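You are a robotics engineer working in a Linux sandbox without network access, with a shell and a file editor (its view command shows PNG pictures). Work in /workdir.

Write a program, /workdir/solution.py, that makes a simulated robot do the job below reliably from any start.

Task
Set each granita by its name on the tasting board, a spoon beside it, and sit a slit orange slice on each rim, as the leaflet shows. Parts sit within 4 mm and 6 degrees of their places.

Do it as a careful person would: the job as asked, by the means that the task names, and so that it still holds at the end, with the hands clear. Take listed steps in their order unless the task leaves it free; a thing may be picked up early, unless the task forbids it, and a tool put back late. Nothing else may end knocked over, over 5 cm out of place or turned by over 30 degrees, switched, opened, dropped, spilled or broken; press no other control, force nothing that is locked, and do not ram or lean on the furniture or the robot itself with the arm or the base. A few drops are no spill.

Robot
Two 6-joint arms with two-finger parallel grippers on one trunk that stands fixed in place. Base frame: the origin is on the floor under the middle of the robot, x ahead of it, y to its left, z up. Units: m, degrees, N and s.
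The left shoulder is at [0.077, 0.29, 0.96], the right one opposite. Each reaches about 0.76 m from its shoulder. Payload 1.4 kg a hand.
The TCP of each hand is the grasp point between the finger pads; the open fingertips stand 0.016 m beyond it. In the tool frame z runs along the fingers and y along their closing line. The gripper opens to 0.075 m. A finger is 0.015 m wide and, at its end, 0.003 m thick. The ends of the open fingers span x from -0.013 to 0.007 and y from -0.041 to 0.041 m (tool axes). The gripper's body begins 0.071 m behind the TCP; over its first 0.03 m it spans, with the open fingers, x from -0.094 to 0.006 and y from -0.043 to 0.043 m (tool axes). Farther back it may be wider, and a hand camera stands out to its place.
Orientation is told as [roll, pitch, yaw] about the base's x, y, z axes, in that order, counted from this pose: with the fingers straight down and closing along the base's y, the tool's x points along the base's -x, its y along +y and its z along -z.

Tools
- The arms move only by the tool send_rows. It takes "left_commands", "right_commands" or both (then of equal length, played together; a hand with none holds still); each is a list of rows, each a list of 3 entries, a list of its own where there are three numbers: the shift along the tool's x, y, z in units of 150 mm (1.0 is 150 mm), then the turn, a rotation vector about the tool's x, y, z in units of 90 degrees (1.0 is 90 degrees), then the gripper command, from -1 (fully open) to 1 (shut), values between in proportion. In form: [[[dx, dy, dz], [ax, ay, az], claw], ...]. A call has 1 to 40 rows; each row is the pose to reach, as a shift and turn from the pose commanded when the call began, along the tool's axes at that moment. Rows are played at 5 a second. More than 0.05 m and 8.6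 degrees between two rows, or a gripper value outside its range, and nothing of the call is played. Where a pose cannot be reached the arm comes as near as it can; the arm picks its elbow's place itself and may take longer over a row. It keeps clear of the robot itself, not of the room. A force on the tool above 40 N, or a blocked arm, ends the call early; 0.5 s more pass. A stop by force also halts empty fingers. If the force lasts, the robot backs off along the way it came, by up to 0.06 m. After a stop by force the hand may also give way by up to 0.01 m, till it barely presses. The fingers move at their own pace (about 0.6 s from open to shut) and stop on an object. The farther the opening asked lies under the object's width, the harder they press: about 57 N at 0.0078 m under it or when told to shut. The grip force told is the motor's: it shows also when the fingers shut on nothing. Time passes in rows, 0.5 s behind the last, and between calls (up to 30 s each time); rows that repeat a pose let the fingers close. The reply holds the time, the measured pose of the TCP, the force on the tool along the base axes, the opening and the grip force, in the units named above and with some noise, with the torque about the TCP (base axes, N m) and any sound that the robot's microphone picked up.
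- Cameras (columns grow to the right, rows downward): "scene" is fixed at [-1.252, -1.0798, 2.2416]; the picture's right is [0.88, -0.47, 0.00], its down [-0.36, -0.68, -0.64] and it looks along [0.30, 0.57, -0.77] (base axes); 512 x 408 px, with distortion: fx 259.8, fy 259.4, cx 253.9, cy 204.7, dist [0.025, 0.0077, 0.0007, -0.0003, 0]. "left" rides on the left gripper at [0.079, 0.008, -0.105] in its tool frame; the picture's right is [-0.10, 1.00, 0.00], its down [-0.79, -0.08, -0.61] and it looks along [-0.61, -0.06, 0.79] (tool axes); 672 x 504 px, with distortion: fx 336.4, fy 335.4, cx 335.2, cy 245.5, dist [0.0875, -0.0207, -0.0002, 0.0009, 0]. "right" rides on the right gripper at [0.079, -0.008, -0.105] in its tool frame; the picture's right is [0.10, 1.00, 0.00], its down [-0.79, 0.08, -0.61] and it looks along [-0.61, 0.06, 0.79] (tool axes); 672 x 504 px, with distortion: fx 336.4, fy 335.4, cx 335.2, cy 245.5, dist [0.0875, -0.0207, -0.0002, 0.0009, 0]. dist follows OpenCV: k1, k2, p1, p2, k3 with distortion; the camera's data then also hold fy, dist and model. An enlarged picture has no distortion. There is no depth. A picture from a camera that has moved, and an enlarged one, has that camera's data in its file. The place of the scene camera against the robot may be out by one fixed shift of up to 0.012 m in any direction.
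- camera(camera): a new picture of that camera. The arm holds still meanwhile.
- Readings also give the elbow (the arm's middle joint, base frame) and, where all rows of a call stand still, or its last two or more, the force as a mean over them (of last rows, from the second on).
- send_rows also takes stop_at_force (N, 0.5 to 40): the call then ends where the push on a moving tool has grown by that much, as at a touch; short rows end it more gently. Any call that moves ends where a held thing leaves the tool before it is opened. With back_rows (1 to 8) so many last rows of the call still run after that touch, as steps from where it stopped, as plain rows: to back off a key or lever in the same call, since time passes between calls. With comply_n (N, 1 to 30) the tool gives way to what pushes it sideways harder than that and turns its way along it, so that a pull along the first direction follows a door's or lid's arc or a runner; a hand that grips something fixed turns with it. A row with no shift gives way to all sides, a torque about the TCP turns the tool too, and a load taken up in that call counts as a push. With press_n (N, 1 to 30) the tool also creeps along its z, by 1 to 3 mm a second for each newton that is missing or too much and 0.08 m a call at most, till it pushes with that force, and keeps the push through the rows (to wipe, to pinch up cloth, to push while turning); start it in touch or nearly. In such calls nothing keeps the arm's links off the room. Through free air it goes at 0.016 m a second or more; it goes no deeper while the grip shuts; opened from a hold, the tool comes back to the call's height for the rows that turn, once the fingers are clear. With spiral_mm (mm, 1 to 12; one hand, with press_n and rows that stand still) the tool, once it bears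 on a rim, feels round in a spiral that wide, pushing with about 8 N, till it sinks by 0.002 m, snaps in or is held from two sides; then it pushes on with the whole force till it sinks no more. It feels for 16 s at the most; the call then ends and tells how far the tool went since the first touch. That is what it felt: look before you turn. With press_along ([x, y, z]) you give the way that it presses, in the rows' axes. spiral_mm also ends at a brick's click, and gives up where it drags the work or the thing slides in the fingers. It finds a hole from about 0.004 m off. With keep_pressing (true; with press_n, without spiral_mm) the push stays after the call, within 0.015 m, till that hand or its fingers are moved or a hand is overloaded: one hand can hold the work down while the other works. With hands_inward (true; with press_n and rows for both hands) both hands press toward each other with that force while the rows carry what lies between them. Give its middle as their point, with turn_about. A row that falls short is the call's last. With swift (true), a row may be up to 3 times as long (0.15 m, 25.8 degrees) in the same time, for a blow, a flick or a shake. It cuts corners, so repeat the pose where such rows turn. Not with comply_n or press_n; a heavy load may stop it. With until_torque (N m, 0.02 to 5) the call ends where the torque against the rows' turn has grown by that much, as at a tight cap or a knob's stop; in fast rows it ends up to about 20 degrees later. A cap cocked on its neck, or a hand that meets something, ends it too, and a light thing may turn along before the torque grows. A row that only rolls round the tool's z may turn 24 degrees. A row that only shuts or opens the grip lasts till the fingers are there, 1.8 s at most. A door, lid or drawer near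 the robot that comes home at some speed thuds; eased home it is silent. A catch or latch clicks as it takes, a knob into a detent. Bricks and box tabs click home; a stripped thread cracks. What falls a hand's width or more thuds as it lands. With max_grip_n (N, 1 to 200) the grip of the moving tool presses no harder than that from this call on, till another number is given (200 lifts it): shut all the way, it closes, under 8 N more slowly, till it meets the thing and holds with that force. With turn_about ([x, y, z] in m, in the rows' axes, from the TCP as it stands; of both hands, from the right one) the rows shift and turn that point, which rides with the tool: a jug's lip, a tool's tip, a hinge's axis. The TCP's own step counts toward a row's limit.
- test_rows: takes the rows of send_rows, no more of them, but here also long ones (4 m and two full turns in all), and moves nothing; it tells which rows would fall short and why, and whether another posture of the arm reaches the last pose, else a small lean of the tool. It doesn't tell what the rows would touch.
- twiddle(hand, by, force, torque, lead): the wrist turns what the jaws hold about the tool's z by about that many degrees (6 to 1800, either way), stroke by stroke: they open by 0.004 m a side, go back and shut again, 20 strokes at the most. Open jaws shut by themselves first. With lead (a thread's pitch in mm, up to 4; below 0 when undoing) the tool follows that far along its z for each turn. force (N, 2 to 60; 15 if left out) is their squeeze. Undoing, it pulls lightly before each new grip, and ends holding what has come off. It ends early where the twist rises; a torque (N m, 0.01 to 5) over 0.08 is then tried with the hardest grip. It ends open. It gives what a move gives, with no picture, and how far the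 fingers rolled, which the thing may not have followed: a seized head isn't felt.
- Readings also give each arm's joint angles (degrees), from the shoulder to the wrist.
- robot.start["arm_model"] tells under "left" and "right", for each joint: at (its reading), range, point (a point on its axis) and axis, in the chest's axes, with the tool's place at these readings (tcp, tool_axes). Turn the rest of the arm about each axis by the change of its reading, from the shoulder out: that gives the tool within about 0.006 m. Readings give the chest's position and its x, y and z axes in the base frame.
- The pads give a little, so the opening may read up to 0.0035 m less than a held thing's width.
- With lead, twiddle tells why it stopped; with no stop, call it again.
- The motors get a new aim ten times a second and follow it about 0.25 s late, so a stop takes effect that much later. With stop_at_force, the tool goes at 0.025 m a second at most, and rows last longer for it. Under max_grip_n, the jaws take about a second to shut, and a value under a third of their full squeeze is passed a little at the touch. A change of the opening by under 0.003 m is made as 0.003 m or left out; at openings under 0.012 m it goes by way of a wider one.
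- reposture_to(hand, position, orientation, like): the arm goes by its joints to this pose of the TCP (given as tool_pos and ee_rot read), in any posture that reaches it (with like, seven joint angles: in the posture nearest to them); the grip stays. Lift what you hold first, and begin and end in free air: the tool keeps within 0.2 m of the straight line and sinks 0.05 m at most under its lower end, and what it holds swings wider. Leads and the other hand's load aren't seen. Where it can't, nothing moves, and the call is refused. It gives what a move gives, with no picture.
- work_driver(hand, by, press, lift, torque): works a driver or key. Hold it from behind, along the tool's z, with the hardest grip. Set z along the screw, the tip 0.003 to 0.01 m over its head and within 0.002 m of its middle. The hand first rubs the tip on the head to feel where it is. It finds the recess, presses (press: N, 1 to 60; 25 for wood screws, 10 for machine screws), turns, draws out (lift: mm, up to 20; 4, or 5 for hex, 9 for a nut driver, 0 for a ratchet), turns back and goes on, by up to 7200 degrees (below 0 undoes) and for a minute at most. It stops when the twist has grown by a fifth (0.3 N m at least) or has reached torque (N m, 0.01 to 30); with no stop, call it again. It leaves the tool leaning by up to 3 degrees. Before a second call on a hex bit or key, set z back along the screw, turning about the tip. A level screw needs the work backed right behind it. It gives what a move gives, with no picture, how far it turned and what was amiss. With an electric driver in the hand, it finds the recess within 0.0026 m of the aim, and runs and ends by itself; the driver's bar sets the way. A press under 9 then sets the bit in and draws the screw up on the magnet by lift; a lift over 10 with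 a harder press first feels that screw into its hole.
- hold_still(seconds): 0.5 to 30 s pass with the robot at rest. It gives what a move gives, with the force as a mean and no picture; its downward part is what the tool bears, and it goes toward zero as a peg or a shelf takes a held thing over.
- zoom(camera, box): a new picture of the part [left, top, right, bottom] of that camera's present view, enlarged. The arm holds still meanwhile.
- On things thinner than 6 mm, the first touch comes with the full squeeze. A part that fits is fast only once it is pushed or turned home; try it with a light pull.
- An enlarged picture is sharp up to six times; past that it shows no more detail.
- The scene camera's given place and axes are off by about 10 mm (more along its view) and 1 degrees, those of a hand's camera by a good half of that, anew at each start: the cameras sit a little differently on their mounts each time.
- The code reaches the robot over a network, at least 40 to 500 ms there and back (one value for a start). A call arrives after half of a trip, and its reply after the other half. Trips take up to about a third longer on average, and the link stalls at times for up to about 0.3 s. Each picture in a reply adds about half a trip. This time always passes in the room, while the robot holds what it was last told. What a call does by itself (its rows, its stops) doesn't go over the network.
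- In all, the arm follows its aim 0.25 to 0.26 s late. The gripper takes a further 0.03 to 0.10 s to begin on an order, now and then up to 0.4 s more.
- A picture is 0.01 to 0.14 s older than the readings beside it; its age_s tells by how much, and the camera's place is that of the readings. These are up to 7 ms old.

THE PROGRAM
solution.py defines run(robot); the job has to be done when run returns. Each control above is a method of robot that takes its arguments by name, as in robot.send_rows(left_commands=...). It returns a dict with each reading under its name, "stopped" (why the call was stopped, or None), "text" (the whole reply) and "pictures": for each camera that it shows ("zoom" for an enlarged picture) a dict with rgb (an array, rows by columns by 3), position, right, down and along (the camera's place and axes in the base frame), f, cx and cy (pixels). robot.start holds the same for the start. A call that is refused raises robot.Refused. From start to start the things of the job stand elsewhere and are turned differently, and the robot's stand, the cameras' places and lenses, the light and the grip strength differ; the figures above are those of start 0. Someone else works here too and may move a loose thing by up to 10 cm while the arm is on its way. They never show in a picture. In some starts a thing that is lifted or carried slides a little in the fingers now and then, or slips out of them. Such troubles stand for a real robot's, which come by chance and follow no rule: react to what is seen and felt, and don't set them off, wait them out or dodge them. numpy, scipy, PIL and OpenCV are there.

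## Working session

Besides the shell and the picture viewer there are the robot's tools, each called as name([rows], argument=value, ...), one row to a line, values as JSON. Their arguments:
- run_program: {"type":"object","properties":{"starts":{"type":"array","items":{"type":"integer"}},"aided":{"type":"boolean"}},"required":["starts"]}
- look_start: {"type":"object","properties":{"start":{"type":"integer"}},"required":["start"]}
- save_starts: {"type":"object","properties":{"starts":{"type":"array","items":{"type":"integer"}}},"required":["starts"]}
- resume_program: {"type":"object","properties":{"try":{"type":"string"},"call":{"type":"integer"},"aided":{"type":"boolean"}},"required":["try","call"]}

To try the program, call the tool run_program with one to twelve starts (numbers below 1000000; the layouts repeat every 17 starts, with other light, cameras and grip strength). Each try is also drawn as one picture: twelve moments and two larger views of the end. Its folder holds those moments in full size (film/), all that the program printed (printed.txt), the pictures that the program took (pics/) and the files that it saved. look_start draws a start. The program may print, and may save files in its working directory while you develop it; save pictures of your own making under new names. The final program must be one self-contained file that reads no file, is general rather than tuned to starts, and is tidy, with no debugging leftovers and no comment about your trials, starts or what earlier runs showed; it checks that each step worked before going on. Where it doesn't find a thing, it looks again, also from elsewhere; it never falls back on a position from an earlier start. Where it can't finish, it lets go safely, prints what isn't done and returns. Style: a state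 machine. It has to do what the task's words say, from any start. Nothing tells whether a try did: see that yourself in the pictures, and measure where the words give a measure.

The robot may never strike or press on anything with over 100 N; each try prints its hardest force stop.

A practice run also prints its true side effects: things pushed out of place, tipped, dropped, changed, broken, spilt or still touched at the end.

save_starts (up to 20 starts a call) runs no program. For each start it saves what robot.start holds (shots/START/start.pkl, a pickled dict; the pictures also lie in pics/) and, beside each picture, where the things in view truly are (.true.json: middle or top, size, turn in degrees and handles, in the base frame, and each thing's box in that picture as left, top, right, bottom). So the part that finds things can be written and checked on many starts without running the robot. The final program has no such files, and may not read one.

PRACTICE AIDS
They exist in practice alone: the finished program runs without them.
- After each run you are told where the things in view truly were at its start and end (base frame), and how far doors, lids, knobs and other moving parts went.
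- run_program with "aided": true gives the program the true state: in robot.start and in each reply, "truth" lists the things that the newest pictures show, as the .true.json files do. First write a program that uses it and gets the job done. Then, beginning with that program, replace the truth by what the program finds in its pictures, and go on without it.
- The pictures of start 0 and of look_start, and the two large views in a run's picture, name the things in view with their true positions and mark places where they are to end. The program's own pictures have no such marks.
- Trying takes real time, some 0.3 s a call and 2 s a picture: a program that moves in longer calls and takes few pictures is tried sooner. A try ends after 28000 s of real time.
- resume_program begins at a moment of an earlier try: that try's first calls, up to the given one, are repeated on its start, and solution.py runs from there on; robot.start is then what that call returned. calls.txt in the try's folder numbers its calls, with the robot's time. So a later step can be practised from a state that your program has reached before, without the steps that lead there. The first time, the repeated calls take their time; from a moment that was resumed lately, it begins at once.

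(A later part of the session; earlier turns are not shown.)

```bash
cd /workdir; cat src/10_kin.py src/20_arm.py
```

```text
import collections
import itertools

import cv2
import numpy as np
from scipy import linalg, ndimage
from scipy.spatial.transform import Rotation

MM = 0.001
UP = np.array([0.0, 0.0, 1.0])


class Setback(Exception):
    """A step did not work; the state machine looks again and retries."""


# ---------------------------------------------------------------- frames (one or an array of them)

def unit(v):
    v = np.asarray(v, float)
    return v / np.maximum(np.linalg.norm(v, axis=-1, keepdims=True), 1e-12)


def shift(x, y, z):
    T = np.zeros(np.broadcast(x, y, z).shape + (4, 4)) + np.eye(4)
    T[..., 0, 3], T[..., 1, 3], T[..., 2, 3] = x, y, z
    return T


def spin(i, j, degrees):
    a = np.radians(degrees)
    T = np.zeros(a.shape + (4, 4)) + np.eye(4)
    T[..., i, i] = T[..., j, j] = np.cos(a)
    T[..., j, i], T[..., i, j] = np.sin(a), -np.sin(a)
    return T


def rx(degrees):
    return spin(1, 2, degrees)


def ry(degrees):
    return spin(2, 0, degrees)


def rz(degrees):
    return spin(0, 1, degrees)


def move(v):
    return shift(*np.moveaxis(np.asarray(v, float), -1, 0))


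def inv(T):
    return np.linalg.inv(T)


def carry(T, points):
    """Points of a frame in its parent's axes; an array of frames carries a list of points each."""
    if T.ndim == 2:
        return np.asarray(points, float) @ T[:3, :3].T + T[:3, 3]
    return np.asarray(points, float) @ np.swapaxes(T[..., :3, :3], -1, -2) + T[..., None, :3, 3]


def twist(v):
    """Pose from a shift in mm and a rotation vector in degrees."""
    T = np.eye(4)
    T[:3, :3], T[:3, 3] = cv2.Rodrigues(np.radians(np.asarray(v[3:6], float)))[0], np.asarray(v[:3]) * MM
    return T


def turn_of(T):
    return Rotation.from_matrix(T[..., :3, :3]).as_rotvec(degrees=True)


def gap(A, B):
    """What leads from pose A to pose B, in base axes: mm and degrees."""
    return np.concatenate([(B[..., :3, 3] - A[..., :3, 3]) / MM, turn_of(B @ inv(A))], axis=-1)


def nudge(T, v):
    """A pose shifted, and turned about its own origin, in base axes; the reverse of gap."""
    return move(T[:3, 3]) @ twist(v) @ move(-T[:3, 3]) @ T


def bearing(v):
    return np.degrees(np.arctan2(v[..., 1], v[..., 0]))


def wrap(a):
    return (a + 180) % 360 - 180


def combinations(*ranges):
    return [axis.ravel().astype(float) for axis in np.meshgrid(*ranges, indexing="ij")]


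# ---------------------------------------------------------------- kinematics

SIDE = {"left": 1.0, "right": -1.0}
DOWN = np.diag([-1.0, 1.0, -1.0, 1.0])
JOINT_LOW = np.array([-140, -88, 20, -88, -88, -118.0])
JOINT_HIGH = np.array([140, 118, 175, 88, 88, 118.0])
UPPER_ARM, FOREARM, WRIST = 0.264, np.array([0.245, 0, 0.06]), 0.074
HAND = np.array([0.044, 0, 0.1663])


def shoulder(hand):
    return np.array([0.06, 0.3 * SIDE[hand], 0.96])


def links(hand, q):
    """Frames at the elbow, the forearm's end, the wrist and the tool."""
    q = np.moveaxis(np.asarray(q, float), -1, 0)
    elbow = move(shoulder(hand)) @ rz(q[0]) @ shift(0.02, 0, 0) @ ry(q[1]) @ shift(0, 0, UPPER_ARM)
    end = elbow @ ry(q[2] - 90) @ shift(*FOREARM)
    wrist = end @ ry(q[3] - 90) @ shift(0, 0, -WRIST)
    return elbow, end, wrist, wrist @ rx(q[4]) @ rz(q[5]) @ DOWN @ shift(*HAND)


def forward(hand, q):
    return links(hand, q)[3]


def inverse(hand, T):
    """Elbow-up joint angles for tool poses; beyond its length the arm comes out straight."""
    w = T[..., :3, 3] - T[..., :3, :3] @ HAND - shoulder(hand)
    swing = bearing(w)
    M = rz(-swing) @ T @ DOWN
    pitch = np.arctan2(M[..., 0, 2], M[..., 2, 2])
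    out = np.hypot(w[..., 0], w[..., 1]) - 0.02 + WRIST * np.sin(pitch)
    high = w[..., 2] + WRIST * np.cos(pitch)
    fore = np.linalg.norm(FOREARM)
    bend = np.arccos(np.clip((out ** 2 + high ** 2 - UPPER_ARM ** 2 - fore ** 2) / (2 * UPPER_ARM * fore), -1, 1))
    lift = np.arctan2(out, high) - np.arctan2(fore * np.sin(bend), UPPER_ARM + fore * np.cos(bend))
    elbow = bend + np.arctan2(FOREARM[2], FOREARM[0])
    return wrap(np.degrees(np.stack([
        np.radians(swing), lift, elbow, pitch + np.pi - lift - elbow,
        np.arcsin(np.clip(-M[..., 1, 2], -1, 1)), np.arctan2(M[..., 1, 0], M[..., 1, 1])], axis=-1)))


def jacobian(hand, q, point):
    """Motion of a frame on the tool (mm, degrees) per degree of each joint."""
    return gap(forward(hand, q) @ point, forward(hand, q + 0.01 * np.eye(6)) @ point).T / 0.01


# ---------------------------------------------------------------- one arm

OPEN = 0.075
WORKING = np.array([0, 50, 60, 40, 0, 0.0])              # a posture in the middle of the work
FRICTION = np.array([0.6, 1.8, 1.2, 1.4, 1.35, 0.9])     # degrees that a moving joint trails its aim
WIND_UP = np.array([0.43, 0.06, 0.06, 0.05, 0.15, 0.1])  # share of a motor's lag by which its gears wind up
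GIVE = np.array([0.7, 0.7, 0.7, 5.7, 5.7, 5.7])          # degrees that a joint gives way per N m


class Arm:
    """Moves a soft arm by joint angles, making up for friction, sag and reading errors."""

    def __init__(self, robot, hand):
        self.robot, self.hand = robot, hand
        self.offset, self.gain, self.droop = np.zeros(6), np.zeros(6), 0.0
        self.wind_up, self.base = WIND_UP, np.eye(4)
        self.friction = FRICTION.copy()
        self.sag = np.zeros(6)       # lead of the aim that is neither friction nor load
        self.way = np.zeros(6)       # direction in which each joint was last sent
        self.weight, self.load_at = 0.0, np.eye(4)
        self.opening = OPEN
        self.take(robot.start)
        self.aim, self.aim_known = self.read.copy(), False
        self.told_mounts = [inv(forward(hand, self.read)) @ camera_pose(robot.start["pictures"][hand])]
        self.mount = self.told_mounts[0]

    def take(self, reply):
        """Keep a reply's readings; the tool's pose sharpens the rounded joint angles."""
        s, a = SIDE[self.hand], reply[self.hand + "_joint angles"]
        self.read = np.array([-s * a[0], a[1], a[3], a[4], s * (a[5] - 90), s * a[6]])
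        roll, pitch, yaw = reply[self.hand + "_ee_rot"]
        self.sharpen(move(reply[self.hand + "_tool_pos"]) @ rz(yaw) @ ry(pitch) @ rx(roll) @ DOWN, np.eye(4), 0.04)
        self.width = reply[self.hand + "_gripper_width"]

    def sharpen(self, told, point, spread):
        weight = 1 / np.array([0.15, 0.15, 0.15, 0.06, 0.06, 0.06])
        J = jacobian(self.hand, self.read, point) * weight[:, None]
        miss = gap(forward(self.hand, self.read) @ point, told) * weight
        self.read = self.read + np.linalg.solve(J.T @ J + np.eye(6) / spread ** 2, J.T @ miss)

    def picture(self, box=None):
        """A picture, whole or enlarged; the camera pose that it tells brings the readings up to date."""
        if box is None:
            picture = self.robot.camera(camera=self.hand)["pictures"][self.hand]
        else:
            picture = self.robot.zoom(camera=self.hand, box=box)["pictures"]["zoom"]
        told = camera_pose(picture)
        self.told_mounts.append(inv(forward(self.hand, self.read)) @ told)
        self.sharpen(told, np.median(self.told_mounts, axis=0), 0.15)
        return picture

    def lag(self):
        return np.clip(self.aim - self.read, -FRICTION, FRICTION)

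    def error(self, q):
        """True joint angles less their readings, in a posture."""
        droop = self.droop * np.sin(np.radians(q[..., 1:4].sum(axis=-1, keepdims=True)))
        return self.offset + self.gain * np.sin(np.radians(q - WORKING)) + droop * [0, 0, 0, 1, 0, 0]

    def true_joints(self, read, lag):
        return read + self.error(read) - self.wind_up * lag

    def joints(self):
        return self.true_joints(self.read, self.lag())

    def tool(self, q=None):
        return self.base @ forward(self.hand, self.joints() if q is None else q)

    def solve(self, T):
        return inverse(self.hand, inv(self.base) @ T)

    def spare(self, q):
        """Degrees that each joint has left to its nearer end, by its true angle and by its reading."""
        read = q - self.error(q)
        return np.minimum(np.minimum(q, read) - JOINT_LOW, JOINT_HIGH - np.maximum(q, read))

    def reposture(self, q):
        """Go through free air to a posture; afterwards the commanded pose is known."""
        s, aim = SIDE[self.hand], np.clip(q - self.error(q), JOINT_LOW + 1, JOINT_HIGH - 1)
        T = forward(self.hand, aim)
        like = np.array([-s * aim[0], aim[1], 0, aim[2], aim[3], 90 + s * aim[4], s * aim[5]])
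        self.way = np.sign(aim - self.read)
        self.finish(self.robot.reposture_to(
            hand=self.hand, position=T[:3, 3].tolist(), like=like.tolist(),
            orientation=Rotation.from_matrix((T @ DOWN)[:3, :3]).as_euler("xyz", degrees=True).tolist()), aim)
        self.aim_known = True

    def finish(self, reply, aim):
        self.take(reply)
        self.aim = aim
        if reply["stopped"]:
            self.aim, self.aim_known = self.read.copy(), False
            raise Setback(f"the {self.hand} arm was stopped: {reply['stopped']}")

    def play(self, aims, openings=None, **options):
        """Send joint aims as rows, with steps split where a row would be too long."""
        openings = [self.opening] * len(aims) if openings is None else openings
        steps, last = [], self.aim
        for aim, opening in zip(np.clip(aims, JOINT_LOW + 0.5, JOINT_HIGH - 0.5), openings):
            d = gap(forward(self.hand, last), forward(self.hand, aim))
            n = int(max(np.linalg.norm(d[:3]) / 46, np.linalg.norm(d[3:]) / 7.6)) + 1
            steps += [(last + (aim - last) * k / n, opening) for k in range(1, n + 1)]
            last = aim
        while steps:
            base, rows = inv(forward(self.hand, self.aim)), []
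            for aim, opening in steps[:40]:
                D = base @ forward(self.hand, aim)
                rows.append([(D[:3, 3] / 0.15).tolist(), (turn_of(D) / 90).tolist(),
                             float(np.clip(1 - 2 * opening / OPEN, -1, 1))])
                if np.linalg.norm(turn_of(D)) > 80:
                    break
            aim, self.opening = steps[len(rows) - 1]
            steps = steps[len(rows):]
            self.finish(self.robot.send_rows(**{self.hand + "_commands": rows}, **options), aim)

    def aim_for(self, q, way):
        """The aim that holds a posture against sag and load, and leads it by so much of the friction."""
        lever = jacobian(self.hand, q, self.load_at)[2] * MM * np.degrees(1) if self.weight else 0
        return q - self.error(q) + self.sag + self.weight * lever * GIVE + way * self.friction

    def follow(self, path, learn=0.0, urge=0.0):
        """Run along true joint angles, one per row; learn is how far to trust the end for the next move."""
        path = np.vstack([self.joints(), path])
        busy = np.abs(path - path[0]).max(axis=0) > 0.04
        aims = []
        for before, q in zip(path, path[1:]):
            self.way = np.where(busy & (np.abs(q - before) > 0.003), np.sign(q - before), self.way)
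            aims += [self.aim_for(before, 0.6 * self.way)] * (not aims)
            aims.append(self.aim_for(q, self.way * np.where(busy, 1 + urge, 0.6)))
        self.play(aims + aims[-1:])
        moved = busy & (np.abs(self.joints() - path[0]) > 0.05)
        extra = np.clip(self.aim - self.aim_for(self.joints(), self.way), -0.8, 0.8) * moved * learn
        self.sag += 0.7 * extra
        self.friction = np.clip(self.friction + 0.3 * self.way * extra, 0.5 * FRICTION, 1.6 * FRICTION)
        return busy & ~moved

    def sweep(self, knots, speed=30.0, learn=0.3):
        """Pass through close-set postures at an even pace in mm a row, easing in and out."""
        knots = np.vstack([self.joints(), knots])
        tools = forward(self.hand, knots)
        steps = gap(tools[:-1], tools[1:])
        along = np.r_[0, np.cumsum(1e-6 + np.max([
            np.linalg.norm(steps[:, :3], axis=1), 5 * np.linalg.norm(steps[:, 3:], axis=1),
            0.2 * speed * np.abs(np.diff(knots, axis=0)).max(axis=1)], axis=0))]
        n = int(along[-1] / speed + min(3, along[-1] / 4)) + 1
        pace = np.minimum(1, np.minimum(np.arange(1, n + 1) / 3, (np.arange(n, 0, -1) / 4) ** 1.5))
        at = np.cumsum(pace) / pace.sum() * along[-1]
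        self.sag *= 0.5 + 0.5 * np.exp(-along[-1] / 200)
        self.follow(np.array([np.interp(at, along, j) for j in knots.T]).T, learn)

    def line(self, A, B):
        """Postures along the straight way between two tool poses."""
        d = gap(A, B)
        n = int(max(np.linalg.norm(d[:3]) / 10, np.linalg.norm(d[3:]) / 4)) + 1
        return self.solve(np.array([nudge(A, d * k / n) for k in range(1, n + 1)]))

    def glide(self, T, speed=8.0, learn=0.6):
        knots = self.line(self.tool(), T)
        if self.spare(knots[-1]).min() < -1:
            raise Setback(f"the way is beyond the {self.hand} arm's reach")
        self.sweep(knots, speed, learn)

    def settle(self, goal, within=(0.8, 0.8, 0.8), turn=1.2, point=np.eye(4), axes=np.eye(4), tries=7):
        """Nudge as few joints as will do until a frame on the tool is at its goal, within mm along axes."""
        weight = linalg.block_diag(axes[:3, :3].T / np.c_[list(within)], np.eye(3) / turn)
        used = np.array(list(itertools.product((0, 1), repeat=6))[1:])
        urge = np.zeros(6)
        for _ in range(tries):
            q = self.joints()
            miss = weight @ gap(self.tool() @ point, goal)
            if np.abs(miss).max() < 1:
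                break
            J = weight @ jacobian(self.hand, q, point)
            K = np.swapaxes(J * used[:, None], 1, 2)
            steps = np.linalg.solve(K @ J * used[:, None] + 0.03 * np.eye(6), (K @ miss)[..., None])[..., 0]
            costs = np.sum((miss - steps @ J.T) ** 2, axis=1) + used @ (0.1 * np.linalg.norm(J, axis=0)) ** 2
            step = steps[np.argmin(costs + 1e3 * (np.abs(steps).max(axis=1) < 0.06))]
            urge = urge * (np.sign(step) == self.way)
            stuck = self.follow([q + 0.6 * step, q + step], 0.8, urge)
            urge = (urge + 0.1) * stuck
        return np.abs(weight @ gap(self.tool() @ point, goal)).max()

    def jaws(self, opening, rows=1):
        """Set the fingers' opening, in several rows to let go gently; the joints rest meanwhile."""
        self.play([self.aim_for(self.joints(), 0.4 * self.way)] * (rows + 1),
                  list(np.linspace(self.width, opening, rows + 1)[1:]) + [opening])

    def grip(self, force):
        self.play([self.aim_for(self.joints(), 0.4 * self.way)])
        self.play([self.aim] * 3, [0.0] * 3, max_grip_n=force)


def camera_pose(picture):
    U, _, V = np.linalg.svd(np.c_[picture["right"], picture["down"], picture["along"]])
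    T = move(picture["position"])
    T[:3, :3] = U @ V
    return T
```

```bash
cd /workdir; cat src/30_view.py src/40_shapes.py
```

```text
# ---------------------------------------------------------------- pictures

def sample(image, uv):
    """Bilinear values of an image at pixel positions of any array shape."""
    flat = np.asarray(uv, np.float32).reshape(-1, 2)
    padded = np.zeros((len(flat) // 1000 + 1) * 2000, np.float32).reshape(-1, 2)
    padded[:len(flat)] = flat
    values = cv2.remap(image, padded.reshape(-1, 1000, 2), None, cv2.INTER_LINEAR,
                       borderMode=cv2.BORDER_REPLICATE)
    return values.reshape((-1,) + image.shape[2:])[:len(flat)].reshape(uv.shape[:-1] + image.shape[2:])


def lens(picture, rays):
    """Pixels of points given in the camera's frame; far outside the picture if out of sight."""
    depth = np.maximum(rays[..., 2], 1e-4)
    x, y = rays[..., 0] / depth, rays[..., 1] / depth
    if "dist" in picture:
        k1, k2, p1, p2, k3 = picture["dist"]
        r2 = np.minimum(x * x + y * y, 2.0)
        x, y = np.clip(x, -3, 3), np.clip(y, -3, 3)
        k = 1 + r2 * (k1 + r2 * (k2 + r2 * k3))
        x, y = (x * k + 2 * p1 * x * y + p2 * (r2 + 2 * x * x),
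                y * k + p1 * (r2 + 2 * y * y) + 2 * p2 * x * y)
    return np.clip(np.stack([picture["cx"] + picture["f"] * x,
                             picture["cy"] + picture.get("fy", picture["f"]) * y], -1), -9e3, 9e3)


BLUR = {"edge": (0.6, 0.3), "hand": (0.6, 0.3), "wood": (2.5, 1.5), "line": (0.7, 0.3), "peel": (0.9, 0.3)}


class View:
    """A hand camera's picture, with the arm's state at that moment."""

    def __init__(self, arm, picture):
        self.arm, self.picture = arm, picture
        self.read, self.lag, self.width = arm.read.copy(), arm.lag(), arm.width
        self.rgb = cv2.GaussianBlur(picture["rgb"].astype(np.float32), (0, 0), 0.7)
        self.free = np.zeros(self.rgb.shape[:2], np.uint8)
        self.free[4:-4, 4:-4] = 1
        self.slope = None

    def mask_hand(self, margin=4):
        hand = np.zeros_like(self.free)
        for piece in hand_pieces(self.width):
            uv = lens(self.picture, carry(inv(self.arm.mount), piece))
            cv2.fillConvexPoly(hand, cv2.convexHull(uv.astype(np.int32)), 1)
        self.free[4:-4, 4:-4] = 1 - cv2.dilate(hand, np.ones((2 * margin + 1,) * 2))[4:-4, 4:-4]
        return self

    def camera(self, error=0.0):
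        return self.arm.tool(self.arm.true_joints(self.read, self.lag) + error) @ self.arm.mount

    def shows(self, rays):
        return (sample(self.free, lens(self.picture, rays)) > 0) & (rays[..., 2] > 0.02)

    def at(self, points, image=None):
        """The picture's values at points of the room, and which of them it shows."""
        rays = carry(inv(self.camera()), points)
        return sample(self.rgb if image is None else image, lens(self.picture, rays)), self.shows(rays)

    def across(self, kind, uv, normal, reach):
        """Strength of an edge of this kind along each normal, where 1 is just about telling."""
        spots = uv[:, None] + np.arange(-reach - 6, reach + 7)[:, None] * normal[:, None]
        if kind == "hand":
            return np.abs(np.sum(sample(self.slope, spots) * normal[:, None], axis=2))[:, 6:-6] / 0.15
        along = normal[:, None, ::-1] * [-1.5, 1.5]
        rgb = sample(self.rgb, np.array([spots - along, spots, spots + along])).mean(axis=0)
        smooth = ndimage.gaussian_filter1d
        if kind == "edge":
            strength = np.linalg.norm(smooth(np.sqrt(rgb + 5), 0.7, 1, order=1), axis=2) / 0.15
        elif kind == "line":
            size = max(0.9, self.picture["f"] / 520)
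            strength = smooth(np.sqrt(rgb.mean(axis=2) + 5), size, 1, order=2, truncate=5) * size ** 2 / 0.15
        elif kind == "wood":
            strength = -smooth(yellowness(rgb), 1.8, 1, order=1) / 0.015
        else:
            strength = -smooth(orangeness(rgb), 1.2, 1, order=1) / 0.03
        return strength[:, 6:-6]


def yellowness(rgb):
    return (rgb[..., 1] - rgb[..., 2]) / (rgb[..., 1] + rgb[..., 2] + 12)


def orangeness(rgb):
    return (rgb[..., 0] - rgb[..., 2]) / (rgb[..., 0] + rgb[..., 2] + 12)


def floor_grid(x, y, z, step):
    """Points of a level grid; rows run along y and columns along x."""
    xs, ys = np.meshgrid(np.arange(*x, step), np.arange(*y, step))
    return np.dstack([xs, ys, np.full_like(xs, z)])


def summits(score, apart, least):
    """Cells of a map's local maxima above a level, highest first."""
    cells = np.argwhere((score == ndimage.maximum_filter(score, 2 * apart + 1)) & (score > least))
    return sorted(map(tuple, cells), key=lambda cell: -score[cell])


def strokes(corners, step, closed=False):
    """Short strokes (pairs of points, m) spaced along a polyline that is given in mm."""
    corners = np.array(list(corners) + list(corners[:1]) * closed, float)
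    along = np.r_[0, np.cumsum(np.linalg.norm(np.diff(corners, axis=0), axis=1))]
    count = max(1, round(along[-1] / step))
    at = (np.arange(count)[:, None] + [0.5, 0.52]) * along[-1] / count
    return np.stack([np.interp(at, along, c) for c in corners.T], -1) * MM


def circle(radius, z, count=48, centre=(0, 0), span=(0, 360)):
    """Strokes along a level circle that is given in mm, anticlockwise."""
    a = np.radians(span[0] + (np.arange(count)[:, None] + [0.5, 0.52]) * (span[1] - span[0]) / count)
    return np.stack([centre[0] + radius * np.cos(a), centre[1] + radius * np.sin(a), z + 0 * a], -1) * MM


def edge_peaks(strength, reach, count=4):
    """The strongest peaks in profiles across an outline: offsets in pixels and weights up to 1."""
    before, here, after = strength[:, :-2], strength[:, 1:-1], strength[:, 2:]
    middle = here.shape[1] // 2
    peak = (here > before) & (here >= after) & (np.abs(np.arange(here.shape[1]) - middle) <= reach[:, None])
    offset = np.arange(here.shape[1]) - middle + 0.5 * (after - before) / np.maximum(2 * here - before - after, 1e-6)
    height = np.where(peak, np.maximum(here, 0), 0)
    best = np.argsort(-height, axis=1)[:, :count]
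    height = np.take_along_axis(height, best, 1)
    weight = height ** 2 / (height ** 2 + 1) * (0.6 + 0.4 * height / (height[:, :1] + 1e-9))
    return np.where(height > 0, np.take_along_axis(offset, best, 1), 1e3), weight


def agree(J, offsets, weights, blur, x, scatter, tries):
    """The change of x that lays most strokes on a peak, annealed from several random starts."""
    changes = np.random.default_rng(0).normal(size=(tries, len(x))) * scatter
    changes[0] = 0
    widest = max(1.0, 0.5 * scatter * np.median(np.linalg.norm(J, axis=1) / blur))
    for width in list(np.geomspace(widest, 1.0, 7)) + [1.0, 1.0]:
        sigma = width * blur
        miss = offsets - (changes @ J.T)[:, :, None]
        likely = weights / (1 + (miss / sigma[:, None]) ** 2 / 4) ** 2
        pick = likely.argmax(axis=2)[:, :, None]
        miss, likely = np.take_along_axis(miss, pick, 2)[..., 0], np.take_along_axis(likely, pick, 2)[..., 0]
        weighted = (0.5 * likely / sigma ** 2)[:, None, :] * J.T
        knowledge = weighted @ J + np.eye(len(x))
        changes += np.linalg.solve(knowledge, weighted @ miss[..., None] - (x + changes)[..., None])[..., 0]
    best = np.argmax(likely.sum(axis=1) - 0.5 * np.sum((x + changes) ** 2, axis=1))
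    return changes[best], knowledge[best], likely[best], miss[best]


Fit = collections.namedtuple("Fit", "x covariance match seen")


def snap(shape, place, views, spread, start=None, scatters=(1.0, 0.25, 0.0), tries=24):
    """Fit a shape's outline to the edges in pictures.

    place(x, view) is the shape's pose in a camera's frame, spread the uncertainty of x (values
    or a matrix root), and shape(eye) gives (kind of edge, strokes) pairs as seen from a point.
    The result tells how well the visible strokes match, and what share of them is visible.
    """
    root = np.diag(spread) if np.ndim(spread) == 1 else spread
    x = np.zeros(root.shape[1]) if start is None else np.linalg.lstsq(root, start, rcond=None)[0]
    for scatter in scatters:
        parts, total = [], 0
        for view in views:
            T = place(root @ x, view)
            nudged = np.array([place(root @ (x + 0.01 * e), view) for e in np.eye(len(x))])
            for kind, lines in shape(inv(T)[:3, 3]):
                total += len(lines)
                lines = lines[view.shows(carry(T, lines[:, 0]))]
                if not len(lines):
                    continue
                uv = lens(view.picture, carry(T, lines))
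                normal = unit(uv[:, 1] - uv[:, 0])[:, ::-1] * [-1, 1]
                moved = lens(view.picture, lines[:, 0] @ nudged[:, :3, :3].transpose(0, 2, 1) + nudged[:, None, :3, 3])
                J = np.sum((moved - uv[:, 0]) * normal, axis=2).T / 0.01
                reach = np.minimum(2.5 * scatter * np.linalg.norm(J, axis=1), 70) + 4
                strength = view.across(kind, uv[:, 0], normal, int(reach.max()) + 1)
                scale = view.picture["f"] * MM / carry(T, lines[:, 0])[:, 2]
                parts.append((J, *edge_peaks(strength, reach), np.hypot(BLUR[kind][0], BLUR[kind][1] * scale)))
        if sum(len(part[0]) for part in parts) < 8:
            return Fit(root @ x, root @ root.T, 0.0, 0.0)
        change, knowledge, likely, _ = agree(*map(np.concatenate, zip(*parts)), x, scatter, tries if scatter else 1)
        x = x + change
    return Fit(root @ x, root @ np.linalg.solve(knowledge, root.T), likely.mean(), len(likely) / total)


# ---------------------------------------------------------------- shapes, in mm

TABLE = 0.75
BOARD_TOP = TABLE + 0.018
FINGER_BACK = [(8.1, 2.06, 8.9), (8.1, 4.0, -2.1), (8.25, 6.24, -15.35), (8.4, 13.94, -34.1), (8.5, 22.9, -56.1)]
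FINGER_EDGE = [(-8.9, -0.1, 8.9), (-14.8, -0.14, 2.75), (-26.85, 0.5, -11.1), (-49.8, 2.12, -36.1)]
FINGER_TIP = [(8.8, 0.24, 9.9), (8.5, 1.1, 10.15)]


def hand_pieces(width):
    """Convex pieces of the gripper, as the hand's own camera sees it."""
    tip = FINGER_TIP + FINGER_BACK[:3] + FINGER_EDGE + [(8, 0, -15)]
    root = FINGER_BACK[2:] + FINGER_EDGE[2:] + [(8, 0, -15), (8.5, 28, -68), (-80, 2, -68)]
    pieces = [(np.array(part) * MM + [0, width / 2, 0]) * [1, side, 1] for part in (tip, root) for side in (1, -1)]
    return pieces + [np.array([(10, y, z) for y in (-50, 0, 50) for z in (-59, -85)]) * MM]


def open_fingers(eye):
    one = np.vstack([strokes(FINGER_BACK, 2), strokes(FINGER_EDGE, 3), strokes(FINGER_TIP, 0.3)]) + [0, OPEN / 2, 0]
    return [("hand", np.vstack([one, one * [1, -1, 1]]))]


PITCH, HOLLOW = 116, 4
RECESS, RECESS_RADIUS = (-198, 18), 29
SLOT, SLOT_SIZE = (-142, 0), (29, 126.8)
BOARD_CORNERS = np.array([(-245, -75, 0), (245, -75, 0), (245, 75, 0), (-245, 75, 0)])


def board_sides(eye):
    """The board's upper edges, and for each whether the side below it faces the eye."""
    for a, b in zip(BOARD_CORNERS, np.roll(BOARD_CORNERS, -1, axis=0)):
        yield strokes([a, b], 9), np.cross(b - a, UP) @ (eye / MM - a) > 0


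def board_outline(eye):
    return [("wood", np.vstack([edge - facing * 0.018 * UP for edge, facing in board_sides(eye)]))]


def hollow_rims():
    """Strokes round the recesses and slots, anticlockwise."""
    lines, (w, h) = [], np.array(SLOT_SIZE) / 2
    for k in range(4):
        x, y = SLOT[0] + k * PITCH, SLOT[1]
        lines.append(circle(RECESS_RADIUS, 0, 24, (RECESS[0] + k * PITCH, RECESS[1])))
        for s in (1, -1):
            lines += [strokes([(x + s * w, y - s * (h - 7), 0), (x + s * w, y + s * (h - 7), 0)], 12),
                      strokes([(x + s * 9, y + s * h, 0), (x - s * 9, y + s * h, 0)], 6)]
    return np.vstack(lines)


def board_edges(eye):
    rims = hollow_rims()
    inward = unit(np.cross(UP, rims[:, 1] - rims[:, 0]))
    walls = np.sum(inward * unit(eye - rims[:, 0]), axis=1) > 0.3
    lines = [rims[walls], rims[walls] - HOLLOW * MM * UP, rims[~walls][::2]]
    for edge, facing in board_sides(eye):
        lines += [edge] + [edge[::2] - 0.018 * UP] * int(facing)
    return [("edge", np.vstack(lines))]


# The spoon lies on z = 0 with its bowl toward +x: place, half width and height of its edge.
SPOON = np.array([(-59.3, 0, 1.5), (-57.5, 3.8, 1.9), (-53, 5.2, 2), (-45, 4.9, 3.1), (-30, 3.8, 4.7), (-15, 2.6, 6.1),
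                  (0, 1.8, 7.2), (10, 1.8, 7.3), (17, 1.9, 5.6), (21, 3.6, 4.1), (25, 8.4, 4.3), (31, 11.7, 5.3),
                  (38, 12.3, 6.7), (46, 11, 7.2), (53, 8.1, 7.2), (57.5, 4, 7.2), (58.9, 0, 7.4)])


def spoon_edges(eye):
    return [("edge", strokes(np.vstack([SPOON * [1, -1, 1], SPOON[-2::-1]]), 2.5))]


RIM_RADIUS, RIM_HEIGHT = 37, 89.5


def glass_edges(eye, g=(37, 89.5, 33.5, 46, 35, 37.3)):
    """The rim, the bowl's two sides and the near half of its lower edge, which all show as dark lines."""
    towards, far = bearing(eye), np.hypot(*eye[:2]) / MM
    half = np.degrees(np.arccos(min(1, (33 + 0.055 * eye[2] / MM) / far)))
    lines = [circle(g[0], g[1], 64), circle(g[2], g[3], 16, span=(towards - 0.9 * half, towards + 0.9 * half))]
    for side in (towards - half, towards + half):
        lines.append(carry(rz(side), strokes([(g[4], 0, 44), (g[5], 0, 84)], 7)))
    return [("line", np.vstack(lines if half > 30 else lines[:1]))]


def slot_pose(k):
    return shift((SLOT[0] + k * PITCH) * MM, SLOT[1] * MM, -HOLLOW * MM) @ rz(90)


def recess_pose(k):
    return shift((RECESS[0] + k * PITCH) * MM, RECESS[1] * MM, -HOLLOW * MM)


# A slice's z is its normal and its slit opens toward -y.
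SLICE_RADIUS, SLIT_END = 16, 3
ON_RIM = shift(-RIM_RADIUS * MM, 0, (90 - SLIT_END) * MM) @ rx(90)


def slice_outline(eye):
    """The peel's silhouette, anticlockwise as the eye sees it."""
    ring = circle(SLICE_RADIUS, 0, 48, span=(-72, 252))
    facing = np.sum(ring[:, 0] * (eye - ring[:, 0]), axis=1) > 0
    ring[..., 2] = np.where(facing, -1.5, 1.5)[:, None] * np.sign(eye[2]) * MM
    return [("peel", ring if eye[2] > 0 else ring[:, ::-1])]
```

```bash
cd /workdir; cat src/50_calib.py src/60_locate.py src/70_space.py src/75_plan.py src/80_job.py
```

```text
# ---------------------------------------------------------------- finding the board, and calibrating on it

OFFSETS = np.array([0.7, 0.6, 0.6, 2.8, 2, 2.8])         # degrees by which the joints' readings may be out
JITTER = np.array([0.07, 0.05, 0.05, 0.08, 0.12, 0.1])   # degrees by which they stray from any model


def lock_board(place, view, spread):
    """Fit the board in one picture, both directly and by way of its wood-coloured silhouette."""
    rough = snap(board_outline, place, [view], spread, scatters=(1, 0.5))
    return max(snap(board_edges, place, [view], spread, scatters=(0.7, 0.2, 0.05, 0)),
               snap(board_edges, place, [view], spread, rough.x, (0.1, 0.03, 0)), key=lambda fit: fit.match)


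def spot_board(views, step=0.008):
    """Rough pose of the board: the board-sized wood-coloured patch whose edges fit best, or None."""
    grid = floor_grid((-0.2, 1.1), (-1.0, 1.0), BOARD_TOP, step)
    tint, seen = 0.0, 0.0
    for view in views:
        rgb, shown = view.at(grid)
        wood = np.interp(yellowness(rgb), [0.05, 0.25, 0.38, 0.45], [0, 1, 1, 0]) * (rgb[..., 0] > 1.05 * rgb[..., 1])
        tint, seen = tint + wood * shown, seen + shown
    tint = np.where(seen > 0, tint / np.maximum(seen, 1), 0.3).astype(np.float32)
    reachable = np.all([np.linalg.norm(grid - shoulder(hand), axis=2) < 0.92 for hand in SIDE], axis=0)
    window = floor_grid((-38 * step, 38.5 * step), (-38 * step, 38.5 * step), 0, step)
    yaws, scores = range(-160, -19, 4), []
    for yaw in yaws:
        beyond = (np.abs(carry(rz(-yaw), window)) - BOARD_CORNERS[2] * MM)[..., :2].max(axis=2)
        inside, round_it = beyond < 0, (beyond > 0.01) & (beyond < 0.045)
        scores.append(cv2.filter2D(tint, -1, inside / inside.sum() - round_it / round_it.sum()) * reachable)
    for cell in summits(np.max(scores, axis=0), 8, 0.05)[:4]:
        guess = move(grid[cell]) @ rz(yaws[np.argmax(scores, axis=0)[cell]])

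        def place(x, view):
            return inv(view.camera(x[:6]) @ move(x[9:] * MM)) @ guess @ twist([x[6], x[7], 0, 0, 0, x[8]])

        fits = [lock_board(place, view, np.r_[OFFSETS, 25, 20, 4, 5, 5, 5]) for view in views]
        fits = [fit.x for fit in fits if fit.match > 0.68 and fit.seen > 0.4]
        if fits:
            x = np.median(fits, axis=0)
            return guess @ twist([x[6], x[7], 0, 0, 0, x[8]])
    return None


def fit_mount(arm, views):
    """Place the camera on the hand by the fingers' outline, which all its pictures share."""
    tones = [np.sqrt(view.rgb.mean(axis=2) + 5) for view in views]
    common = View(arm, views[0].picture)
    common.slope = np.median([np.dstack([cv2.Sobel(t, -1, 1, 0), cv2.Sobel(t, -1, 0, 1)]) / 8 for t in tones], axis=0)
    told = arm.told_mounts[0]
    fit = snap(open_fingers, lambda x, view: inv(told @ twist(x)), [common], [5, 5, 8, 0.6, 0.6, 0.6],
               scatters=(1.3, 0.7, 0.2, 0), tries=40)
    arm.mount = told @ twist(fit.x)
    for view in views:
        view.mask_hand()
    return fit


def calibrate(arms, views, board):
    """Estimate both arms' reading errors and the board's pose, taking in one picture after another."""
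    own = np.r_[OFFSETS, 0.6, 0.6, 0.6, 0.5, 0.5, 0.2, 0.1, 0.05, 0.5, 3, 2, 2, 0.3, 0.3, 0.25, 0.15, 0.05]
    spread = np.r_[own, own, 25, 25, 4]
    x, mounts = np.zeros(len(spread)), {arm: arm.mount for arm in arms}

    def apply(x, arm):
        e = x[arms.index(arm) * len(own):]
        arm.offset, arm.gain, arm.droop = e[:6], e[6:12], e[14]
        arm.wind_up = WIND_UP + [e[12], 0, 0, 0, e[13], 0]
        arm.base = move(shoulder(arm.hand)) @ twist([*e[15:20], 0]) @ move(-shoulder(arm.hand))
        arm.mount = twist([0, 0, 0, *e[20:23]]) @ mounts[arm]
        return board @ twist([x[-3], x[-2], 0, 0, 0, x[-1]])

    def place(change, view):
        moved = apply(x + change[6:], view.arm)
        return inv(view.camera(change[:6])) @ moved

    matched = []
    for _ in range(2):
        covariance = np.diag(spread ** 2)
        trusted, matched = matched, []
        for view in trusted + [view for view in views if view not in trusted]:
            root = linalg.block_diag(np.diag(JITTER), np.linalg.cholesky(covariance))
            if view in trusted:
                fit = snap(board_edges, place, [view], root, scatters=(0.03, 0))
            else:
                fit = lock_board(place, view, root)
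            view.fit = fit
            if fit.match > 0.68 and fit.seen > 0.25:
                x, covariance = x + fit.x[6:], fit.covariance[6:, 6:]
                matched.append(view)
    return [apply(x, arm) for arm in arms][0], matched


# ---------------------------------------------------------------- locating things

def locate(shape, guess, views, spread, wobble=0.15, **search):
    """Refine a thing's pose from several pictures; spread is in its own axes, in mm and degrees."""
    eyes = {view: (k, inv(view.camera())) for k, view in enumerate(views)}

    def place(x, view):
        k, eye = eyes[view]
        return twist([0, 0, 0, x[6 + 2 * k], x[7 + 2 * k], 0]) @ eye @ guess @ twist(x)

    fit = snap(shape, place, views, np.r_[spread, np.full(2 * len(views), wobble if views[1:] else 1e-3)], **search)
    return guess @ twist(fit.x), fit


# ---------------------------------------------------------------- free space

# A solid is (low corner, high corner) in mm: a box if these are x, y, z, a ring or disc if they are radius, z.
SOLIDS = {
    "spoon": [((-59, -5, 0), (-25, 5, 6)), ((-25, -3, 0), (22, 3, 8.5)), ((22, -12.3, 0), (59, 12.3, 8))],
    "glass": [((35.5, 45), (38, 90)), ((-9, 40), (36, 69)), ((-9, 69), (25, 78)), ((-9, 78), (20.5, 94)),
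              ((-9, 94), (17, 101)), ((-9, 101), (11, 107)), ((-9, 0), (8, 40)), ((-9, 0), (27, 5))],
    "slice": [((-9, -1.5), (16, 1.5))],
    "rail": [((-75, -22, 0), (75, 22, 4)), ((-75, -1, 0), (75, 1, 34))],
    "rest": [((-85, -52, 0), (85, 52, 6)), ((-85, 30, 0), (85, 52, 14)), ((-85, -52, 0), (85, -30, 14))],
    "board": [((-245, -75, -18), (245, 75, -4)), ((-245, 63, -4), (245, 75, 0)), ((-245, -75, -4), (245, -63, 0))]
    + [((-243.5 + k * PITCH, -75, -4), (min(245, -156.5 + k * PITCH), 75, 0)) for k in range(5)],
    "leaflet": [((-290, 0, 0), (290, 200, 290))],
    "unseen": [((-1500, -1500, 0), (1500, 1500, 112))],
    "link": [((-9, -65), (75, 65))],
}


def distance(points, things):
    """Distance in mm from each point to the table or the nearest of the (kind, pose) things."""
    flat = points.reshape(-1, 3)
    least = (flat[:, 2] - TABLE) / MM
    for kind, pose in things:
        size = np.linalg.norm(np.abs(SOLIDS[kind]).max(axis=(0, 1))) * MM
        near = np.flatnonzero(np.sum((flat - pose[:3, 3]) ** 2, axis=1) < (size + 0.075) ** 2)
        local = carry(inv(pose), flat[near]) / MM
        if len(SOLIDS[kind][0][0]) == 2:
            local = np.c_[np.hypot(local[:, 0], local[:, 1]), local[:, 2]]
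        for low, high in SOLIDS[kind]:
            out = np.maximum(low - local, local - high)
            least[near] = np.minimum(least[near], np.linalg.norm(np.maximum(out, 0), axis=1) + np.minimum(out.max(axis=1), 0))
    return least.reshape(points.shape[:-1])


def hand_balls(width):
    """Balls (x, y, z, radius in mm) that cover the hand, with more room the farther from the fingertips."""
    balls = []
    for z, count in ((9, 4), (4, 4), (-2, 4), (-9, 5), (-17, 5), (-27, 5), (-38, 5), (-50, 5), (-63, 5)):
        r = np.interp(-z, [-9, 2, 15, 34, 63], [1, 2, 3.1, 7, 13])
        for x in np.linspace(8.3 - r, -6 + 0.9 * (z - 9) + r, count):
            balls += [(x, side * (width / MM / 2 + r), z, r + max(0, -z - 9) * 0.08) for side in (1, -1)]
    balls += [(x, y, -82, 22) for x in (-10, -44, -78) for y in (-34, 0, 34)]
    balls += [(-44, 0, -120, 40), (-44, 0, -166, 50), (76, 0, -122, 26), (42, 0, -130, 14), (12, 0, -130, 14)]
    return np.array(balls)


def arm_points(arm, q):
    elbow, end, wrist, tool = (link[..., :3, 3] for link in links(arm.hand, q))
    return np.stack([elbow, (2 * elbow + end) / 3, (elbow + 2 * end) / 3, end, wrist, (wrist + 2 * tool) / 3], axis=-2)


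def clearance(arm, q, width, things, load=None):
    """Least room in mm that hand, arm and load (points in tool axes) have in each posture."""
    balls = hand_balls(width)
    if load is not None:
        balls = np.vstack([balls, np.c_[load / MM, np.ones(len(load))]])
    points = np.concatenate([carry(arm.tool(q), balls[:, :3] * MM), arm_points(arm, q)[:, :4]], axis=1)
    return (distance(points, things) - np.r_[balls[:, 3], 55, 45, 45, 50]).min(axis=1)


def strain(arm, q):
    """How awkward postures are: near the joints' ends, nearly stretched or near the trunk."""
    spare = arm.spare(q)
    cost = np.sum(np.maximum(0, 1 - spare / [15, 15, 25, 14, 18, 14]) ** 2 * [3, 3, 8, 3, 3, 3], axis=-1)
    points = np.concatenate([arm_points(arm, q)[..., 3:, :], (arm.tool(q) @ arm.mount)[..., None, :3, 3]], axis=-2)
    trunk = np.hypot(points[..., 0], np.maximum(0, np.abs(points[..., 1]) - 0.3)).min(axis=-1)
    return np.where((spare.min(axis=-1) > 3.5) & (trunk > 0.17), cost, np.inf)


def route(arm, goal, things, room, load=None, level=False):
    """Postures that lead to a goal posture with so much room; level keeps a load upright."""
    def stations(q):
        T = arm.tool(q)
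        back = unit((shoulder(arm.hand) - T[:3, 3]) * [1, 1, 0])
        rise, pull = np.array([(30, 0), (35, 15), (35, 70), (35, 130), (80, 25), (80, 90), (140, 45), (140, 110)]).T * MM
        raised = arm.solve(move(rise[:, None] * UP + pull[:, None] * back) @ T)
        raised = np.vstack([raised] + [q - [0, lift, -0.5 * lift, 0.3 * lift, 0, 0] for lift in (12, 25) if not level])
        return [q] + list(raised[np.isfinite(strain(arm, raised))])

    def leg(a, b):
        return arm.line(arm.tool(a), arm.tool(b)) if level else np.linspace(a, b, int(length(a, b) / 12) + 2)[1:]

    def length(a, b):
        return np.linalg.norm((a - b) * [10, 9, 6, 4, 3, 2])

    start = arm.joints()
    ends = np.minimum(room, clearance(arm, np.array([start, goal]), arm.width, things, load) - 1)
    options = sorted(itertools.product(stations(start), stations(goal)),
                     key=lambda via: 1.2 * length(start, via[0]) + length(*via) + 1.2 * length(via[1], goal))
    for first, second in options:
        knots = np.vstack([leg(start, first), leg(first, second), leg(second, goal)])
        tips = arm.tool(np.vstack([start, knots]))[:, :3, 3]
        gone = np.cumsum(np.linalg.norm(np.diff(tips, axis=0), axis=1)) / MM
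        needed = np.min([room + 0 * gone, ends[0] + 0.15 * gone, ends[1] + 0.15 * (gone[-1] - gone)], axis=0)
        reachable = arm.spare(knots).min() >= min(2, arm.spare(start).min(), arm.spare(goal).min()) - 0.5
        if reachable and (clearance(arm, knots, arm.width, things, load) >= needed).all():
            return knots
    raise Setback(f"the {arm.hand} arm has no free way")


def viewpoint(arm, at, things, reach=0.26, elevation=60, heading=None, roll=None, room=22):
    """Cost and posture for seeing a point clear of the fingers, as near as can be to the wishes given."""
    headings, elevations, rolls, scales = combinations(
        range(-150, 121, 15), range(15, 91, 7), range(-90, 91, 22), (0.85, 1, 1.2, 1.5, 1.9))
    tools = (move(at) @ rz(headings) @ ry(elevations - 90) @ rz(rolls) @ shift(0, 0, reach * scales)
             @ ry(17) @ DOWN @ move(-arm.mount[:3, 3]))
    q = arm.solve(tools)
    cost = np.abs(elevations - elevation) / 10 + 6 * np.abs(np.log(scales)) + np.abs(q - arm.joints()).max(axis=1) / 120
    cost += np.abs(q[:, 4]) / 100 + (np.abs(rolls) / 100 if roll is None else np.abs(rolls - roll) / 15)
    cost += 0 if heading is None else np.abs(wrap(headings - heading)) / 15
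    near = np.flatnonzero(arm.spare(q).min(axis=1) > 3.5)
    cost = cost[near] + 2 * strain(arm, q[near])
    seen = [thing for thing in things if thing[0] != "unseen"]
    order = np.argsort(cost)[:min(400, np.isfinite(cost).sum())]
    for batch in np.array_split(order, 8):
        postures = q[near[batch]]
        eyes = (arm.tool(postures) @ arm.mount)[:, None, :3, 3]
        sight = at + unit(eyes - at) * np.arange(0.065, 0.2, 0.015)[:, None]
        free = (clearance(arm, postures, arm.width, things) > room) & (distance(sight, seen).min(axis=1) > 8)
        if free.any():
            return cost[batch][free][0], postures[free][0]
    return np.inf, None


# ---------------------------------------------------------------- choosing grips

# Grips are tool poses in a thing's frame; turns are the thing's symmetries; opening is the fingers' gap beside it.
Grips = collections.namedtuple("Grips", "poses costs turns opening room")


def fingertip(tilt):
    """The tool tilted toward +x, with the lower corner of its fingertips at the origin."""
    return ry(-tilt) @ DOWN @ shift(np.interp(tilt, [-10, 10], [0.004, -0.008]), 0, -0.010)


def spoon_grips():
    """Across the handle's arch, from either end."""
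    along, heading, tilt, lean = combinations((-32, -20, -8, 2), (0, 180), range(-30, 61, 5), (-10, 0, 10))
    poses = shift(along * MM, 0, 0.006) @ rz(heading) @ rx(lean) @ shift(0, 0, -0.0042) @ fingertip(tilt)
    costs = ((along + 5) / 16) ** 2 + np.abs(lean) / 5 + np.maximum(0, tilt - 40) / 15 + np.maximum(0, 20 - tilt) / 40
    return Grips(poses, costs, np.eye(4)[None], 0.016, 0.0)


def glass_grips():
    """A pinch on the wall at either side, between the rim and the granita."""
    side, tilt = combinations((1, -1), range(10, 76, 5))
    poses = shift(0, side * 0.037, 0.09) @ rx(-3 * side) @ shift(0, 0, -0.014) @ fingertip(tilt)
    return Grips(poses, np.abs(tilt - 45) / 20, rz(np.arange(0, 360, 8)), 0.014, 0.5)


def slice_grips():
    """Across the peel, leaning out from the glass so that the inner finger stays above the granita."""
    heading, lean, tilt = combinations((90, -90), range(20, 66, 5), range(-50, 71, 5))
    poses = rx(-90) @ ry(-lean) @ rz(heading) @ shift(0, 0, -0.0055) @ fingertip(tilt)
    costs = np.abs(lean - 45) / 30 + np.maximum(0, tilt - 50) / 8 + np.maximum(0, -tilt) / 20
    return Grips(poses, costs, ry(np.array([0, 180])), 0.037, -3.0)


GRIPS = {"spoon": spoon_grips(), "glass": glass_grips(), "slice": slice_grips()}
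HOVER = {"spoon": 0.02, "glass": 0.026, "slice": 0.028}
Leg = collections.namedtuple("Leg", "cost arm grip start end")


def grip_costs(arm, kind, pose, things, wanted=None):
    """For each grip, what it costs at a thing's pose, and with which of the thing's symmetries."""
    grips = GRIPS[kind]
    tools = (pose @ grips.turns)[None] @ grips.poses[:, None]
    q = arm.solve(np.array([tools, shift(0, 0, HOVER[kind]) @ tools]))
    costs = np.full(tools.shape[:2], np.inf)
    near = (arm.spare(q).min(axis=(0, 3)) > 3.5) & (True if wanted is None else wanted[:, None])
    if near.any():
        room = np.minimum(*(clearance(arm, level[near], grips.opening, things) for level in q)) - grips.room
        costs[near] = strain(arm, q[:, near]).max(axis=0) + np.where(room > 0, 4 * np.exp(-np.abs(room) / 2.5), np.inf)
    return costs.min(axis=1), grips.turns[costs.argmin(axis=1)]


def best_leg(arms, kind, start, end, things):
    """The easiest way to take a thing from one pose to another in one grip."""
    legs = []
    for arm in arms:
        at_start, start_turns = grip_costs(arm, kind, start, things)
        at_end, end_turns = grip_costs(arm, kind, end, things, np.isfinite(at_start))
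        costs = at_start + at_end + GRIPS[kind].costs
        k = costs.argmin()
        legs.append(Leg(costs[k], arm, GRIPS[kind].poses[k], start @ start_turns[k], end @ end_turns[k]))
    return min(legs, key=lambda leg: leg.cost)


# ---------------------------------------------------------------- the job

class Thing:
    def __init__(self, kind, pose, place=None):
        self.kind, self.pose, self.place = kind, pose, place


class Cell:
    """The two arms and what is known of the table."""

    def __init__(self, robot):
        self.arms = [Arm(robot, hand) for hand in SIDE]
        self.lenses = {arm: robot.start["pictures"][arm.hand] for arm in self.arms}
        self.board, self.things, self.active = None, [], None

    def obstacles(self, but=()):
        known = [(thing.kind, thing.pose) for thing in self.things if thing not in but]
        leaflet = self.board @ shift(0, 0.095, TABLE - BOARD_TOP) @ rx(-10)
        return [("board", self.board), ("leaflet", leaflet)] + (known or [("unseen", shift(0, 0, TABLE))])

    def parked(self, arm):
        return np.array([SIDE[arm.hand] * 30, -20, 100, 75, 0, 0])

    def travel(self, arm, q, room=22, **carrying):
        """Take an arm to a posture, once the other one is out of the way."""
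        if self.active not in (None, arm):
            self.travel(self.active, self.parked(self.active))
        self.active = arm
        arm.sweep(route(arm, q, self.obstacles(), room, **carrying), 36)

    def look(self, arm, points=None, margin=12):
        """A view from where the hand is, enlarged on some points if they are given."""
        box = None
        if points is not None:
            whole = self.lenses[arm]
            size = np.array(whole["rgb"].shape[1::-1])
            uv = np.clip(lens(whole, carry(inv(arm.tool() @ arm.mount), points)), 0, size)
            half = size / 2 * max(1 / 6, *(np.ptp(uv, axis=0) + 2 * margin) / size)
            centre = np.clip((uv.min(axis=0) + uv.max(axis=0)) / 2, half, size - half)
            if half[0] < 0.36 * size[0]:
                box = np.r_[centre - half, centre + half].astype(int).tolist()
        return View(arm, arm.picture(box)).mask_hand()

    def get_bearings(self):
        views = {arm: [] for arm in self.arms}
        for arm in self.arms:
            arm.reposture(self.parked(arm))
        for arm in self.arms:
            for swing in (20, -10, -35):
                arm.sweep(np.linspace(arm.joints(), [SIDE[arm.hand] * swing, 15, 66, 78, 0, 0], 8), 36)
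                views[arm].append(self.look(arm).mask_hand(14))
            arm.sweep(np.linspace(arm.joints(), self.parked(arm), 8), 36)
        surveys = sum(views.values(), [])
        self.board = spot_board(surveys)
        for arm in self.arms:
            s, ahead = SIDE[arm.hand], bearing(self.board[:3, 1])
            for x, y, reach, elevation, heading, roll in (
                    (30, 0, 0.42, 50, -20, 15), (140, 0, 0.3, 50, 0, 0), (140, -30, 0.32, 28, 5, 0),
                    (20, -20, 0.3, 35, -25, 0), (-60, -30, 0.32, 35, -20, 0), (60, -30, 0.3, 40, 15, -25),
                    (80, -90, 0.3, 70, None, -80), (80, -90, 0.3, 70, None, 80)):
                _, q = viewpoint(arm, carry(self.board, [-s * x * MM, y * MM, 0]), self.obstacles(), reach, elevation,
                                 None if heading is None else ahead + s * heading, s * roll, 30)
                if q is not None:
                    self.travel(arm, q, 30)
                    views[arm].append(self.look(arm))
            fit_mount(arm, views[arm])
        close = [view for pair in itertools.zip_longest(*views.values()) for view in pair if view and view not in surveys]
        self.board, matched = calibrate(self.arms, close, self.board)
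        self.views = surveys + close
```

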